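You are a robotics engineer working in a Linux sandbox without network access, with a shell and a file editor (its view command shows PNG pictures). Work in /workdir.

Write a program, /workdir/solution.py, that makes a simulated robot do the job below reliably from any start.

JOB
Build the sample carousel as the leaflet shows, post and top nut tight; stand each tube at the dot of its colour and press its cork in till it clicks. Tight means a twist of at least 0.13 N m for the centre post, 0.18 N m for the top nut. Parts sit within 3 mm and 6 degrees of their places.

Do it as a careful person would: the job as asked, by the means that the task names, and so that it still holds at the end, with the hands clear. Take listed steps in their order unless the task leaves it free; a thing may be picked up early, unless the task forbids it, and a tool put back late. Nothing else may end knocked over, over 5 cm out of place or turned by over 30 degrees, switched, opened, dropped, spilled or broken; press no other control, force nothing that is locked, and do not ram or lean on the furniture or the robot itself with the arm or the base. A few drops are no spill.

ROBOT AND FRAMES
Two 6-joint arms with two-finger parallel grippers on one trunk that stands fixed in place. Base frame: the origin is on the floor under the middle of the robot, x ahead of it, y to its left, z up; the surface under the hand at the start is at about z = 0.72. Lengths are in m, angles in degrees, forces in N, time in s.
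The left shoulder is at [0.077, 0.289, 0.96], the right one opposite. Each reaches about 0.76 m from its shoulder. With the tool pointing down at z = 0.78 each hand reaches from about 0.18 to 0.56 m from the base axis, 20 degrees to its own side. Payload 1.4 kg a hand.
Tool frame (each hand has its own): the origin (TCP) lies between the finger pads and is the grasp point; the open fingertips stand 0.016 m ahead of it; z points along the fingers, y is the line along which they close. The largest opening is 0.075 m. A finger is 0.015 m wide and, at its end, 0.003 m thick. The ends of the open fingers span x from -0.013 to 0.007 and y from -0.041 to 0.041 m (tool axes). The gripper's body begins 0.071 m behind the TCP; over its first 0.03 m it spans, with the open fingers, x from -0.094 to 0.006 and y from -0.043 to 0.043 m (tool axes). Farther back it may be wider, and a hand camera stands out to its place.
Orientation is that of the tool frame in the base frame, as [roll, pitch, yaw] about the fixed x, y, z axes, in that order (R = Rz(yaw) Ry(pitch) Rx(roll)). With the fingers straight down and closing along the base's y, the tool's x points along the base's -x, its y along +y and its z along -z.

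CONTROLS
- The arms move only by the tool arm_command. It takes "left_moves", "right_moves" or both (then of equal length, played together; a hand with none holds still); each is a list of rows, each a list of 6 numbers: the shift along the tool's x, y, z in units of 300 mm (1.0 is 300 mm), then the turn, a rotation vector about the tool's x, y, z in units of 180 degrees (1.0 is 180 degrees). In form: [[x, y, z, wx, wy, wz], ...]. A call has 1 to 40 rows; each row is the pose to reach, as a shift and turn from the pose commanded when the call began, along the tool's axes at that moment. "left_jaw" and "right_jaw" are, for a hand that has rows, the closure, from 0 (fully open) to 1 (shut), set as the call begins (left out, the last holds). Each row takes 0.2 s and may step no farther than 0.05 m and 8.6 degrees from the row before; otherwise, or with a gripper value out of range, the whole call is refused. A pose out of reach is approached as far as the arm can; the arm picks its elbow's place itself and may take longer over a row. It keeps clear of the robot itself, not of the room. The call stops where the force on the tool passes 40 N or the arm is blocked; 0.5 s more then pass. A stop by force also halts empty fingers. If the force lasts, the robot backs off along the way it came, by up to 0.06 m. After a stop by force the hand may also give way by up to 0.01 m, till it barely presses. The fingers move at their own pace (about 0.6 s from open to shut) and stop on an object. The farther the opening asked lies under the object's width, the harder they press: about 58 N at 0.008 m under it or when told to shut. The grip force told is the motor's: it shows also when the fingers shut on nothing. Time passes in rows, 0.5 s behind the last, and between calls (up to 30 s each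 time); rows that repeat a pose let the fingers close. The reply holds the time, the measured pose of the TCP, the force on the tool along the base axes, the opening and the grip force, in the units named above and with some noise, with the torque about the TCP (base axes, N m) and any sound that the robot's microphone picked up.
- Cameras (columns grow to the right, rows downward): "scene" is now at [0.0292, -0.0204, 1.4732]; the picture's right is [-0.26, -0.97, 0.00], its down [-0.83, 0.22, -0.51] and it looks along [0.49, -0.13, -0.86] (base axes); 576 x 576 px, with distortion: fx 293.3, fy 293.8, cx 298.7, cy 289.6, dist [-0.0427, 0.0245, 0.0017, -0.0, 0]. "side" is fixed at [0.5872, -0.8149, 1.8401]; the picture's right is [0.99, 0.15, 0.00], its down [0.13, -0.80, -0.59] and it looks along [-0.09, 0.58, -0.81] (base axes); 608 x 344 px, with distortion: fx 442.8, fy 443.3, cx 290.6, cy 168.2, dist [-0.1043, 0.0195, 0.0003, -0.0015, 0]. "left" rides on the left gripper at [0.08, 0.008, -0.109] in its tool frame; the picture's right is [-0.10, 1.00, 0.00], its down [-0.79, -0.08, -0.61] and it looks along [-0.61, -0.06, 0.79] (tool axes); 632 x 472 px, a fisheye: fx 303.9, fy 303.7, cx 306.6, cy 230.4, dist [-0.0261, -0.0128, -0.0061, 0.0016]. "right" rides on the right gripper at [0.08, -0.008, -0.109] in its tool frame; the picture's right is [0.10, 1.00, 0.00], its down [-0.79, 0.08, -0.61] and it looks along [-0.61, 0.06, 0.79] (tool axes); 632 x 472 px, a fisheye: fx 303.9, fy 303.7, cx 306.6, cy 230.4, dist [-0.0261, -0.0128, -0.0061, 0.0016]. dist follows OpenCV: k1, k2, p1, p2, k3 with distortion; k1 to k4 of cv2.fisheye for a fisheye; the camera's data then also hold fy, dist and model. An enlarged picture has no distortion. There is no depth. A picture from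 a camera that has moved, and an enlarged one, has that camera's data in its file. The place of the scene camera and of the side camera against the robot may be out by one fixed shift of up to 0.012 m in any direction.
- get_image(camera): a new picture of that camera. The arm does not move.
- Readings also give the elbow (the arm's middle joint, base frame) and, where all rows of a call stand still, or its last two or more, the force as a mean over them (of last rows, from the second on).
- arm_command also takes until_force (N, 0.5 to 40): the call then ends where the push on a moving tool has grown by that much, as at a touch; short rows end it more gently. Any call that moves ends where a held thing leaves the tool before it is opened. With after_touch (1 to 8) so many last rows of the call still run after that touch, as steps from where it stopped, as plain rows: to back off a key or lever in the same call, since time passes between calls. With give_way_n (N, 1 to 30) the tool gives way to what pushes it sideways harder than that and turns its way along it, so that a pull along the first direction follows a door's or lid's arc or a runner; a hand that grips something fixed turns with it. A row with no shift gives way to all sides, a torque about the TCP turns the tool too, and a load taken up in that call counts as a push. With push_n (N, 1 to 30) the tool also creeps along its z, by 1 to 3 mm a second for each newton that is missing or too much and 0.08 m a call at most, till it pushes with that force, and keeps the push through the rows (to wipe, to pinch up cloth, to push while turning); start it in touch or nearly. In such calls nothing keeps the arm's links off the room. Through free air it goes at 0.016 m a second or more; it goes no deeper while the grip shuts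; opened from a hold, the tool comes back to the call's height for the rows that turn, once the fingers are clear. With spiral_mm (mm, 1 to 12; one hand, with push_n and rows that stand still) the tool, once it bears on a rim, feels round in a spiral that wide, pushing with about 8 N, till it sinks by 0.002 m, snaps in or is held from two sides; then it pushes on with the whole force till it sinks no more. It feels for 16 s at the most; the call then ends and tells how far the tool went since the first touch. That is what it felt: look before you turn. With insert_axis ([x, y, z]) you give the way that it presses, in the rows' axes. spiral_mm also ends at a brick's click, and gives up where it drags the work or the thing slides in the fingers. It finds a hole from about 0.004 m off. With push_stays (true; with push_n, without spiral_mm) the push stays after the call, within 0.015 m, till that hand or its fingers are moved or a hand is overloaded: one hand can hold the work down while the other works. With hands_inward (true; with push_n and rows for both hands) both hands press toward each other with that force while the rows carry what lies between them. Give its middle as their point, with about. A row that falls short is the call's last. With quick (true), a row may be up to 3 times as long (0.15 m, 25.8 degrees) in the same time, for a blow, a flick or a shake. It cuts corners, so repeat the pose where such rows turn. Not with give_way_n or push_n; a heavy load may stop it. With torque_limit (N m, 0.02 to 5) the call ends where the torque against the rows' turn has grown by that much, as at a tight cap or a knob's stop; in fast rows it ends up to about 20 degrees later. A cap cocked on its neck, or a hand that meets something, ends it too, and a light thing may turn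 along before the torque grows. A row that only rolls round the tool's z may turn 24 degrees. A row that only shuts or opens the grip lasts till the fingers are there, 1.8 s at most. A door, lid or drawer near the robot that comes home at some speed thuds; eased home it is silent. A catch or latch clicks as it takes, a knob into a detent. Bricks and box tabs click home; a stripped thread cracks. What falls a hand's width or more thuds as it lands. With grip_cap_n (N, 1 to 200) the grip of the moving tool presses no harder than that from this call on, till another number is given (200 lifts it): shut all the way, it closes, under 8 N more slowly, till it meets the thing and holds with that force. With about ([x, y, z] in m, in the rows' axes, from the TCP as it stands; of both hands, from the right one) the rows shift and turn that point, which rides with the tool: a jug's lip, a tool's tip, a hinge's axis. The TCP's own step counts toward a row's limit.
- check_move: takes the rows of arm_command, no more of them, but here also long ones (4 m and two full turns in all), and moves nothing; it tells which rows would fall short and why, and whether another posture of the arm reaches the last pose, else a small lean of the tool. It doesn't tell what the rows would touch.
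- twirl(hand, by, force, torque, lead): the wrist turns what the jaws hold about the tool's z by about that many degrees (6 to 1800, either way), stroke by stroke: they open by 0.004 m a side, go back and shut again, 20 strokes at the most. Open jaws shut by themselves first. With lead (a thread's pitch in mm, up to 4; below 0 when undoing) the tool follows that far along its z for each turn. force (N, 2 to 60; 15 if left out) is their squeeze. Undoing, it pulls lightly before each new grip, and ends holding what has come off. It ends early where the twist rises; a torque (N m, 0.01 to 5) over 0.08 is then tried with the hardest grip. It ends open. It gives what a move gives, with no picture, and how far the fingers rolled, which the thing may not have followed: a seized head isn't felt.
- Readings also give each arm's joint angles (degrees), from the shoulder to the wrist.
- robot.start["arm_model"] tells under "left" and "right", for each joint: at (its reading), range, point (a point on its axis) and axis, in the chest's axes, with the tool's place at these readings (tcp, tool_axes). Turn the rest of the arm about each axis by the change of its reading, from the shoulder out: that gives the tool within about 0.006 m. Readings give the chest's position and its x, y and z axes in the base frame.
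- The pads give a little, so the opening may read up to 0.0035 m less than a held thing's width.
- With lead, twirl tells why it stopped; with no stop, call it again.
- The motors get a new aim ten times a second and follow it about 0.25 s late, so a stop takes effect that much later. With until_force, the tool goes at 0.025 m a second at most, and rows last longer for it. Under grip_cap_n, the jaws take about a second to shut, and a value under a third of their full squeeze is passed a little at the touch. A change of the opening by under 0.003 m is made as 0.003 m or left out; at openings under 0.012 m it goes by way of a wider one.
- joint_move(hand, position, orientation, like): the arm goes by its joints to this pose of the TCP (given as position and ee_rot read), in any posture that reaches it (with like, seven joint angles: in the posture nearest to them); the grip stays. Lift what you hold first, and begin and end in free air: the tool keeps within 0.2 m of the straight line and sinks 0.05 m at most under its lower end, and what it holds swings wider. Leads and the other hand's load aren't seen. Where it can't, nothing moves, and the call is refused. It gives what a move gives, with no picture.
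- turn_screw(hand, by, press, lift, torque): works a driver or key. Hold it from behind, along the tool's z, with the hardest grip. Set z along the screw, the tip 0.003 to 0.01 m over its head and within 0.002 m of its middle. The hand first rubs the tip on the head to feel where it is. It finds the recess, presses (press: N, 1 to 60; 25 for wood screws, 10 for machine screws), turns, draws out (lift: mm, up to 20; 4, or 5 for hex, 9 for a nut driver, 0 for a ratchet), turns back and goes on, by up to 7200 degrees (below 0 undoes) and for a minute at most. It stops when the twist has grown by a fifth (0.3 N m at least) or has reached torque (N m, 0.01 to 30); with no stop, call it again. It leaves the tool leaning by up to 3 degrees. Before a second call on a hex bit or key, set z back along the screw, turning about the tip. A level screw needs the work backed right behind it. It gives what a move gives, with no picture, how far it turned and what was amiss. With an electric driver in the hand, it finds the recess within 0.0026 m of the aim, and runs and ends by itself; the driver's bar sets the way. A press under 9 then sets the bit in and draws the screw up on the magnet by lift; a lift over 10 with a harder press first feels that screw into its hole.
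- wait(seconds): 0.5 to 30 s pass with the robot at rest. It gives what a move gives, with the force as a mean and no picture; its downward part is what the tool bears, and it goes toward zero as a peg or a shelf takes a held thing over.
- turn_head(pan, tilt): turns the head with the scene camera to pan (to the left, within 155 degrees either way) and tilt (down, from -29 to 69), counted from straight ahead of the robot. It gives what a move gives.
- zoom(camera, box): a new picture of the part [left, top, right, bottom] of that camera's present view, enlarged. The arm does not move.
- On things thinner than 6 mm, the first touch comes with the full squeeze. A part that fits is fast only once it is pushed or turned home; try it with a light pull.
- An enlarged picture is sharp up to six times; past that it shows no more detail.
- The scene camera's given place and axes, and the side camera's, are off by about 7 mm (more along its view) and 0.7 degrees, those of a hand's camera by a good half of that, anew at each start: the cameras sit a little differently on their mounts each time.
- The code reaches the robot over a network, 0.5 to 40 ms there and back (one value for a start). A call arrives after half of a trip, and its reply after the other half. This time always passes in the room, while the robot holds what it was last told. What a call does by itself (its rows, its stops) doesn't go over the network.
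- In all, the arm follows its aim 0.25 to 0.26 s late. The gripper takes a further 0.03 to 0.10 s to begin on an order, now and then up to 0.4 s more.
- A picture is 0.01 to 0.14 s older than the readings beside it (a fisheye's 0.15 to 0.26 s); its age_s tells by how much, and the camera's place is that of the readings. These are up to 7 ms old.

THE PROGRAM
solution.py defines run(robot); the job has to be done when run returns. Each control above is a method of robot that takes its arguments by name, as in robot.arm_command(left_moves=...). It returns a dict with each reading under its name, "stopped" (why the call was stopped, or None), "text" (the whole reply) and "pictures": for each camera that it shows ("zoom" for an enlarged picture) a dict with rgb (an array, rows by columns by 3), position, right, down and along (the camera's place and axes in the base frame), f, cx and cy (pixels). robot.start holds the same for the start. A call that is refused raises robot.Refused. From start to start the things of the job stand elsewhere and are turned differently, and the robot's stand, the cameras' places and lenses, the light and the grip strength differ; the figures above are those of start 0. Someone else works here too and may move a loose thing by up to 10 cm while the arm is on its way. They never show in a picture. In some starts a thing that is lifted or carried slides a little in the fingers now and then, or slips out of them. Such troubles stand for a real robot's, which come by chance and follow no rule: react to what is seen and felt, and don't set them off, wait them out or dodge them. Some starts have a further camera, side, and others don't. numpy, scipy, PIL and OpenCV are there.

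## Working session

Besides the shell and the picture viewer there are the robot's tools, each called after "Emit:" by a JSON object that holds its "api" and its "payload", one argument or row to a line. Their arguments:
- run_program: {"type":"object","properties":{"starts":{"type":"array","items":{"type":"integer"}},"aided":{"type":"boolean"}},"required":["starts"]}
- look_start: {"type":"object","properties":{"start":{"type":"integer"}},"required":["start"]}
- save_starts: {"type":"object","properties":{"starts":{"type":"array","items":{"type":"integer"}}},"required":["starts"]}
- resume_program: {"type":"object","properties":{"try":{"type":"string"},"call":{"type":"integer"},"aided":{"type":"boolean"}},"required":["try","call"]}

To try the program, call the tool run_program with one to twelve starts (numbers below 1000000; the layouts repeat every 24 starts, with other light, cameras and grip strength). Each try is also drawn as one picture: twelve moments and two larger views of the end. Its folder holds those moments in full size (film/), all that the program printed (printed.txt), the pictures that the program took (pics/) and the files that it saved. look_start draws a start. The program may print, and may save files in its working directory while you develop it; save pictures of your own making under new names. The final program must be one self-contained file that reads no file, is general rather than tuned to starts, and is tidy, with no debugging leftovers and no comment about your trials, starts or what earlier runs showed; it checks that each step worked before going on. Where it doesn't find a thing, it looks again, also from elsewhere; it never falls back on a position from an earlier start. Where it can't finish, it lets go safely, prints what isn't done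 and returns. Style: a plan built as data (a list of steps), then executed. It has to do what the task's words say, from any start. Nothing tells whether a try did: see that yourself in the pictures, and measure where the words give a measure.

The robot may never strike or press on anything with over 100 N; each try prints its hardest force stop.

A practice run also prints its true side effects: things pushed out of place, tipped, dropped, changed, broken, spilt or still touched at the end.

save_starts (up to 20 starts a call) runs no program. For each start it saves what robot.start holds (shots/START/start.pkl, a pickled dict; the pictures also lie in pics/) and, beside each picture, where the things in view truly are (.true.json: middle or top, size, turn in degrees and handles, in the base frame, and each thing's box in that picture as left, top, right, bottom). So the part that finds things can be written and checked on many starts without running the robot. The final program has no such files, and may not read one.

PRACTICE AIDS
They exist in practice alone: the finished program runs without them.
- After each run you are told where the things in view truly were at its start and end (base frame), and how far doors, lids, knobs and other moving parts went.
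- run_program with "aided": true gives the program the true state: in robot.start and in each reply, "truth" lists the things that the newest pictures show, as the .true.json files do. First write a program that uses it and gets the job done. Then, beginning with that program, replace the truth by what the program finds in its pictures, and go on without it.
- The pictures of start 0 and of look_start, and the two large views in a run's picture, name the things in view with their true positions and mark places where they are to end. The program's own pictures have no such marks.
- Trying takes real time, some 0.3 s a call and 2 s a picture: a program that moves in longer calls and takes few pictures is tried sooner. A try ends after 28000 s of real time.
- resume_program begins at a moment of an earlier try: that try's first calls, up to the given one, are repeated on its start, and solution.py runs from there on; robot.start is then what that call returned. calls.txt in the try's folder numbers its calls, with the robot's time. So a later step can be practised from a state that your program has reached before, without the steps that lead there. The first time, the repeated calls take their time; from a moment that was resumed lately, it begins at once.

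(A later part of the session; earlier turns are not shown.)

View /tmp/m.png

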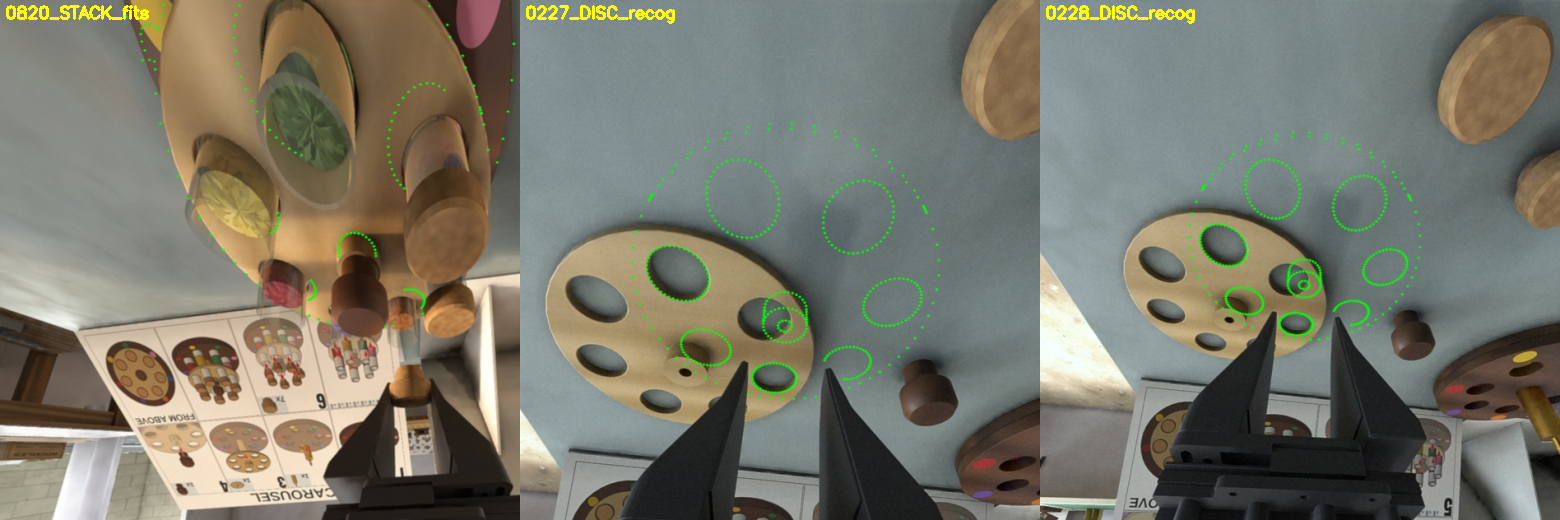

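```bash
cd /workdir && cp -r src src_bak10 && wc -l src/*.py && cat src/00_head.py src/10_geometry.py src/15_view.py src/20_arm.py
```

```text
   12 src/00_head.py
  124 src/10_geometry.py
   99 src/15_view.py
  238 src/20_arm.py
  256 src/25_shapes.py
  135 src/30_calibration.py
  254 src/40_world.py
  191 src/45_survey.py
  214 src/50_looking.py
  297 src/60_handling.py
  220 src/70_assembly.py
  101 src/80_plan.py
 2141 total
"""Builds the sample carousel: post, disc, top nut, seven tubes, seven corks."""

import copy
import itertools
import math
from contextlib import suppress
from dataclasses import dataclass, replace
from functools import lru_cache, partial

import cv2
import numpy as np
from scipy.spatial.transform import Rotation


# ---------------------------------------------------------------------------
# Geometry
# ---------------------------------------------------------------------------

UP = np.array([0.0, 0.0, 1.0])


def unit(v):
    v = np.asarray(v, float)
    return v / np.maximum(np.linalg.norm(v, axis=-1, keepdims=True), 1e-12)


def length(v):
    return float(np.linalg.norm(v))


def wrap(angle, period=360.0):
    return (angle + period / 2) % period - period / 2


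def heading(v):
    return math.degrees(math.atan2(v[1], v[0]))


def toward(azimuth):
    return np.array([math.cos(math.radians(azimuth)), math.sin(math.radians(azimuth)), 0.0])


def rotation(vector):
    return cv2.Rodrigues(np.asarray(vector, float))[0]


def rotvec(R):
    return Rotation.from_matrix(R).as_rotvec()


def about(axis, degrees):
    return rotation(np.asarray(axis, float) * math.radians(degrees))


def frame(R=None, p=None):
    T = np.eye(4)
    if R is not None:
        T[:3, :3] = R
    if p is not None:
        T[:3, 3] = p
    return T


def inverse(T):
    return frame(T[:3, :3].T, -T[:3, :3].T @ T[:3, 3])


def carry(T, points):
    return np.asarray(points, float) @ T[:3, :3].T + T[:3, 3]


def shifted(T, offset):
    return frame(T[:3, :3], T[:3, 3] + offset)


def turned(T, R, pivot):
    """The pose T after a turn R about the point pivot."""
    return frame(R @ T[:3, :3], pivot + R @ (T[:3, 3] - pivot))


def nudge(twist):
    return frame(rotation(twist[3:]), twist[:3])


def twist_of(T):
    return np.r_[T[:3, 3], rotvec(T[:3, :3])]


def skew(v):
    return np.array([[0, -v[2], v[1]], [v[2], 0, -v[0]], [-v[1], v[0], 0.0]])


def adjoint(T):
    R = T[:3, :3]
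    return np.block([[R, skew(T[:3, 3]) @ R], [np.zeros((3, 3)), R]])


def aligning(a, b):
    """The smallest turn that takes direction a to direction b."""
    axis = np.cross(a, b)
    return rotation(unit(axis) * math.atan2(length(axis), a @ b))


def gap(A, B):
    """Distance in metres and angle in degrees between two poses."""
    twist = twist_of(inverse(A) @ B)
    return length(twist[:3]), math.degrees(length(twist[3:]))


def tool_axes(azimuth, lean, roll=0.0):
    """Fingers down, closing level, then leaned so that their tips point toward azimuth."""
    return about(UP, azimuth) @ about([0, 1, 0], -lean) @ np.diag([-1.0, 1, -1]) @ about(UP, roll)


def ring(radius, z=0.0, count=24, centre=(0, 0, 0)):
    a = np.arange(count) * 2 * np.pi / count
    return np.c_[radius * np.cos(a), radius * np.sin(a), np.full(count, z)] + centre


def best_of(options, enough):
    """The best of the (mark, thing) options, or the first whose mark is enough."""
    best = (-math.inf, None)
    for option in options:
        best = max(best, option, key=lambda either: either[0])
        if best[0] >= enough:
            break
    return best


def straight(A, B, step=0.035, turn=7.0):
    """Poses along the straight way from A to B, without A."""
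    distance, angle = gap(A, B)
    count = max(1, math.ceil(max(distance / step, angle / turn)))
    spin = rotvec(A[:3, :3].T @ B[:3, :3])
    return [frame(A[:3, :3] @ rotation(spin * s), A[:3, 3] + (B[:3, 3] - A[:3, 3]) * s)
            for s in np.arange(1, count + 1) / count]


# ---------------------------------------------------------------------------
# Pictures
# ---------------------------------------------------------------------------

class View:
    """A picture with its lens. `told` is the camera pose that came with it, `camera` the best estimate."""

    def __init__(self, picture, source):
        self.source = source
        self.rgb = np.ascontiguousarray(picture["rgb"], np.uint8)
        self.size = np.array(self.rgb.shape[1::-1])
        self.focal = np.array([picture["f"], picture.get("fy", picture["f"])], float)
        self.centre = np.array([picture["cx"], picture["cy"]], float)
        self.model = picture.get("model")
        self.dist = np.array(picture.get("dist", np.zeros(5)), float)
        axes = np.c_[picture["right"], picture["down"], picture["along"]]
        self.told = frame(Rotation.from_matrix(axes).as_matrix(), picture["position"])
        self.camera = self.told
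        self.read = self.tool = self.opening = self.blind = None
        self.smoothed, self.edge_fields = {}, {}

    def pixels(self, points):
        """Pixels of points given in the camera's frame."""
        k = self.dist
        xy = points[..., :2] / np.maximum(points[..., 2:], 1e-6)
        if self.model == "fisheye":
            off_axis = np.linalg.norm(points[..., :2], axis=-1, keepdims=True) + 1e-12
            angle = np.minimum(np.arctan2(off_axis, points[..., 2:]), 1.3)
            xy = points[..., :2] / off_axis * angle * np.polyval([k[3], k[2], k[1], k[0], 1], angle ** 2)
        elif self.model:
            xy = xy * np.polyval([k[4], k[1], k[0], 1], np.minimum((xy ** 2).sum(-1, keepdims=True), 4))
        return xy * self.focal + self.centre

    def project(self, points):
        return self.pixels(carry(inverse(self.camera), points))

    def rays(self, pixels):
        """Unit directions, in the camera's frame, through the pixels."""
        xy = ((np.asarray(pixels, float) - self.centre) / self.focal).reshape(-1, 1, 2)
        if self.model == "fisheye":
            xy = cv2.fisheye.undistortPoints(xy, np.eye(3), self.dist)
        elif self.model:
            xy = cv2.undistortPoints(xy, np.eye(3), self.dist)
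        return unit(np.c_[xy.reshape(-1, 2), np.ones(len(xy))])

    def shows(self, pixels, border=0):
        inside = ((pixels >= border) & (pixels <= self.size - 1 - border)).all(-1)
        if self.blind is not None:
            inside &= sample(self.blind, pixels) < 0.5
        return inside

    def box_around(self, points):
        """A square box in the picture around points given in the camera's frame."""
        pixels = np.clip(self.pixels(points), 0, self.size)
        low, high = pixels.min(0), pixels.max(0)
        half = np.clip((high - low).max() / 2, 55, self.size.min() / 2)
        middle = np.clip((low + high) / 2, half, self.size - half)
        return [int(round(v)) for v in np.r_[middle - half, middle + half]]

    def smooth(self, sigma=1.0):
        if sigma not in self.smoothed:
            self.smoothed[sigma] = cv2.GaussianBlur(self.rgb.astype(np.float32), (0, 0), sigma)
        return self.smoothed[sigma]

    def edges(self, sigma):
        """Per pixel, the doubled angle of the edge's normal, as a vector that is short where the edge is faint."""
        if sigma not in self.edge_fields:
            image = self.smooth(sigma)
            gx, gy = (cv2.Sobel(image, cv2.CV_32F, *order, scale=1 / 8) for order in ((1, 0), (0, 1)))
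            xx, yy, xy = (gx * gx).sum(2), (gy * gy).sum(2), (gx * gy).sum(2)
            self.edge_fields[sigma] = np.dstack([xx - yy, 2 * xy]) / (xx + yy + (3 / sigma) ** 2)[..., None]
        return self.edge_fields[sigma]


def sample(image, pixels):
    """Interpolated values of an image at an array of pixels of any shape."""
    flat = np.clip(np.reshape(pixels, (-1, 2)), -9, 9999).astype(np.float32)
    grid = np.resize(flat, (len(flat) // 1024 + 1, 1024, 2))
    values = cv2.remap(image, grid[..., 0], grid[..., 1], cv2.INTER_LINEAR, borderMode=cv2.BORDER_REPLICATE)
    return values.reshape(-1, *image.shape[2:])[:len(flat)].reshape(pixels.shape[:-1] + image.shape[2:])


def hue_saturation(rgb):
    hsv = cv2.cvtColor(np.asarray(rgb, np.float32).reshape(-1, 1, 3), cv2.COLOR_RGB2HSV).reshape(np.shape(rgb))
    return hsv[..., 0], hsv[..., 1]


def peaks(score, radius, floor):
    """Row and column of the local maxima of a map, best first."""
    score = np.asarray(score, np.float32)
    disc = cv2.getStructuringElement(cv2.MORPH_ELLIPSE, (2 * radius + 1, 2 * radius + 1))
    cells = np.argwhere((score >= cv2.dilate(score, disc)) & (score > floor))
    found = []
    for cell in cells[np.argsort(-score[tuple(cells.T)])]:
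        if all(length(cell - other) > radius for other in found):
            found.append(cell)
    return np.array(found, int).reshape(-1, 2)


# ---------------------------------------------------------------------------
# One arm: kinematics, its calibration, motion
# ---------------------------------------------------------------------------

SHOULDER_OUT, SHOULDER_UP, UPPER_ARM = 0.02, 0.0409, 0.264
FOREARM = np.array([0.245, 0.0, 0.06])
WRIST_LINK, ROLL_LINK = 0.074, 0.0353
FLANGE = frame([[0, 0, 1], [0, 1, 0], [-1, 0, 0]], [0.131, 0, -0.044])
JOINT_AXES = np.eye(3)[[2, 1, 1, 1, 2, 0]]
JOINT_TURNS = np.array([skew(axis) for axis in JOINT_AXES])
JOINT_STIFFNESS = np.array([80, 80, 80, 10, 10, 10])
ELBOW_STRAIGHT = math.degrees(math.atan2(FOREARM[2], FOREARM[0]))
ELBOW_LEAST = 31  # any straighter, and the aim of the sagging arm is out of reach
FULL_OPENING = 0.075
MAX_ROWS = 40


class Trouble(Exception):
    """A step did not go as planned."""


class Stopped(Trouble):
    """The robot ended a move early."""


class Unseen(Trouble):
    """A picture does not show a thing where it was expected."""

    def __init__(self, thing):
        super().__init__(f"the {thing.kind} is not seen where it should be")
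        self.thing = thing


class Hand:
    """An arm with its gripper and camera.

    Poses are true poses of the fingers in the room, unless they are called `read`:
    those are what the motors report. The links' `flaws` and the camera's place `eye` convert between the two.
    """

    def __init__(self, robot, side):
        start = robot.start
        model = start["arm_model"][side]
        self.robot, self.side = robot, side
        self.sign = 1 if side == "left" else -1
        self.senses = np.array([-self.sign, 1, 1, 1, self.sign, -self.sign])
        self.root = np.add(start["chest position"], model["point"][0])
        self.bones = np.array([frame(p=p) for p in (self.root, [SHOULDER_OUT, 0, SHOULDER_UP], [0, 0, UPPER_ARM], FOREARM,
                                                    [WRIST_LINK, 0, 0], [ROLL_LINK, 0, 0])] + [FLANGE])
        self.limits = np.delete(np.array(model["range"], float), 2, axis=0)
        self.limits[2, 0] = ELBOW_LEAST
        self.reply = start
        self.lens = View(start["pictures"][side], side)
        self.mount = inverse(self.read) @ self.lens.told
        self.eye = self.mount.copy()
        self.flaws = np.eye(4)
        self.aim, self.still = self.read, True
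        self.load = self.load_pose = None
        self.clicked, self.goal, self.snags = False, self.read, []

    # Kinematics

    def links(self, joints, flaws=np.eye(4)):
        """Frames of the six links and of the tool."""
        angles = np.radians((joints - [0, 0, 90, 0, 90, 0]) * self.senses)[:, None, None]
        steps = self.bones.copy()
        steps[:6, :3, :3] += np.sin(angles) * JOINT_TURNS + (1 - np.cos(angles)) * JOINT_TURNS @ JOINT_TURNS
        return list(itertools.accumulate(steps @ flaws, np.matmul))

    def joints(self, read):
        """Joint angles for a read pose; beyond reach the elbow comes out past straight."""
        R = read[:3, :3]
        wrist = read[:3, 3] - (FLANGE[0, 3] + ROLL_LINK) * R[:, 2] + FLANGE[2, 3] * R[:, 0] - self.root
        swing = math.atan2(wrist[1], wrist[0])
        R = rotation([0, 0, -swing]) @ R
        side = math.asin(min(1.0, max(-1.0, R[1, 2])))
        pitch = math.atan2(-R[2, 2], R[0, 2])
        out = math.hypot(wrist[0], wrist[1]) - SHOULDER_OUT - WRIST_LINK * math.cos(pitch)
        up = wrist[2] - SHOULDER_UP + WRIST_LINK * math.sin(pitch)
        span, fore = math.hypot(out, up), length(FOREARM)
        cosine = (UPPER_ARM ** 2 + span ** 2 - fore ** 2) / (2 * UPPER_ARM * span)
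        upper = math.pi / 2 - math.atan2(up, out) - math.acos(min(1.0, cosine))
        lower = math.radians(ELBOW_STRAIGHT) - math.atan2(up - UPPER_ARM * math.cos(upper),
                                                          out - UPPER_ARM * math.sin(upper))
        rest = (rotation([0, pitch, 0]) @ rotation([0, 0, side])).T @ R
        joints = np.degrees([-self.sign * swing, upper, lower - upper + math.pi / 2, pitch - lower,
                             math.pi / 2 + self.sign * side, -self.sign * math.atan2(rest[2, 1], rest[1, 1])])
        joints[2] -= 100 * max(0.0, span - UPPER_ARM - fore)
        joints[3] = wrap(joints[3])
        return joints

    def distortion(self, read):
        """The true tool frame, seen from the read one."""
        joints = self.joints(read)
        return inverse(self.links(joints)[-1]) @ self.links(joints, self.flaws)[-1] @ self.mount @ inverse(self.eye)

    def to_read(self, pose, rounds=2):
        read = pose
        for _ in range(rounds):
            read = pose @ inverse(self.distortion(read))
        return read

    def posture(self, pose):
        return self.joints(self.to_read(pose, 1))

    def pressing(self, read, push):
        """The aim beyond a read pose at which the soft joints press straight down with push newtons."""
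        joints = self.joints(read)
        links = self.links(joints)
        levers = np.array([np.cross(T[:3, :3] @ axis, links[-1][:3, 3] - T[:3, 3]) for T, axis in zip(links, JOINT_AXES)])
        bends = np.degrees(-push * levers[:, 2] * self.senses / JOINT_STIFFNESS)
        return read @ inverse(links[-1]) @ self.links(joints + bends)[-1]

    def slack(self, joints):
        """Degrees to the nearest joint limit; the elbow's count half, as its last ones add no reach."""
        room = np.minimum(joints - self.limits[:, 0], self.limits[:, 1] - joints)
        room[2] /= 2
        return float(room.min())

    def bearing(self, point):
        return heading(point - self.root)

    def snagged(self, pose):
        """From 0 up, how much a pose is like the goals on the way to which something went wrong."""
        return sum(math.exp(-(length((pose - snag)[:2, 3]) / 0.05) ** 2 - np.square(pose - snag)[:3, :3].sum() / 0.09)
                   for snag in self.snags)

    # Readings

    @property
    def read(self):
        R = Rotation.from_euler("xyz", self.reply[self.side + "_ee_rot"], degrees=True).as_matrix()
        return frame(R, self.reply[self.side + "_position"])

    @property
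    def pose(self):
        return self.read @ self.distortion(self.read)

    @property
    def opening(self):
        return self.reply[self.side + "_width"]

    @property
    def holds(self):
        return self.load is not None and self.opening > GRIPS[self.load.shape].width / 2

    @property
    def torque(self):
        return np.array(self.reply[self.side + "_torque"])

    # Motion

    def take(self, reply):
        """Notes a reply. After a stop the robot aims at where the tool is."""
        self.reply = reply
        self.clicked |= any(sound in str(reply.get("heard")) for sound in ("snap", "click"))
        if reply["stopped"]:
            self.anchor()
            raise Stopped(f"the {self.side} hand: {reply['stopped']}")

    def play(self, aims, opening=None, **options):
        """Runs on from the last aim through further ones."""
        if opening is not None:
            options[self.side + "_jaw"] = float(np.clip(1 - opening / FULL_OPENING, 0, 1))
        self.still = False
        for first in range(0, len(aims), MAX_ROWS):
            batch = aims[first:first + MAX_ROWS]
            rows = [twist_of(inverse(self.aim) @ T) / np.repeat([0.3, np.pi], 3) for T in batch]
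            self.aim = batch[-1]
            self.take(self.robot.arm_command(**{self.side + "_moves": np.round(rows, 6).tolist()}, **options))

    def anchor(self):
        """In free air: counts the aim from where the tool is, which cancels the arm's sag."""
        self.aim = self.read

    def follow(self, poses, push=0.0, step=0.01, turn=7.0, **options):
        """Moves straight through the poses, pressing down with push newtons."""
        self.goal = poses[-1]
        stops = [self.aim] + [self.pressing(self.to_read(pose), push) for pose in poses]
        self.play([T for A, B in zip(stops, stops[1:]) for T in straight(A, B, step, turn)], **options)

    def slide(self, pose, step=0.01):
        """A straight move that starts in free air."""
        self.anchor()
        self.follow([pose], step=step)

    def rise(self, height):
        """Straight up by a height, or as far as the arm reaches."""
        poses = [shifted(self.pose, z * UP) for z in np.linspace(0, height, 12)]
        reached = [pose for pose in poses if self.slack(self.posture(pose)) > 2]
        for _ in range(3 if reached else 0):
            self.slide(reached[-1])
            if self.pose[2, 3] > reached[-1][2, 3] - 0.008:
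                break

    def settle(self, pose, tolerance=0.0008, tries=3):
        """Small corrections until friction lets the arm rest at the pose."""
        for _ in range(tries):
            distance, angle = gap(self.pose, pose)
            if distance < tolerance and angle < tolerance * 1000:
                break
            self.slide(pose)

    def jaws(self, opening, **options):
        self.play([self.aim] * 3, opening, **options)

    def pause(self, seconds=0.5):
        self.take(self.robot.wait(seconds=seconds))

    def come_to_rest(self):
        """Pictures are older than their readings, so the arm has to have stood still for a while."""
        for _ in range(6):
            if self.still:
                break
            before = self.read
            self.pause()
            self.still = gap(before, self.read)[0] < 0.0015

    # Pictures

    def look(self, points=None):
        """A picture of the hand's camera, enlarged on the given points of the room if there are any."""
        self.come_to_rest()
        if points is None:
            picture = self.robot.get_image(camera=self.side)["pictures"][self.side]
        else:
            box = self.lens.box_around(carry(inverse(self.pose @ self.eye), points))
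            picture = self.robot.zoom(camera=self.side, box=box)["pictures"]["zoom"]
        view = View(picture, self.side)
        view.read, view.opening = view.told @ inverse(self.mount), self.opening
        self.locate(view)
        return view

    def locate(self, view):
        view.tool = view.read @ self.distortion(view.read)
        view.camera = view.tool @ self.eye
```

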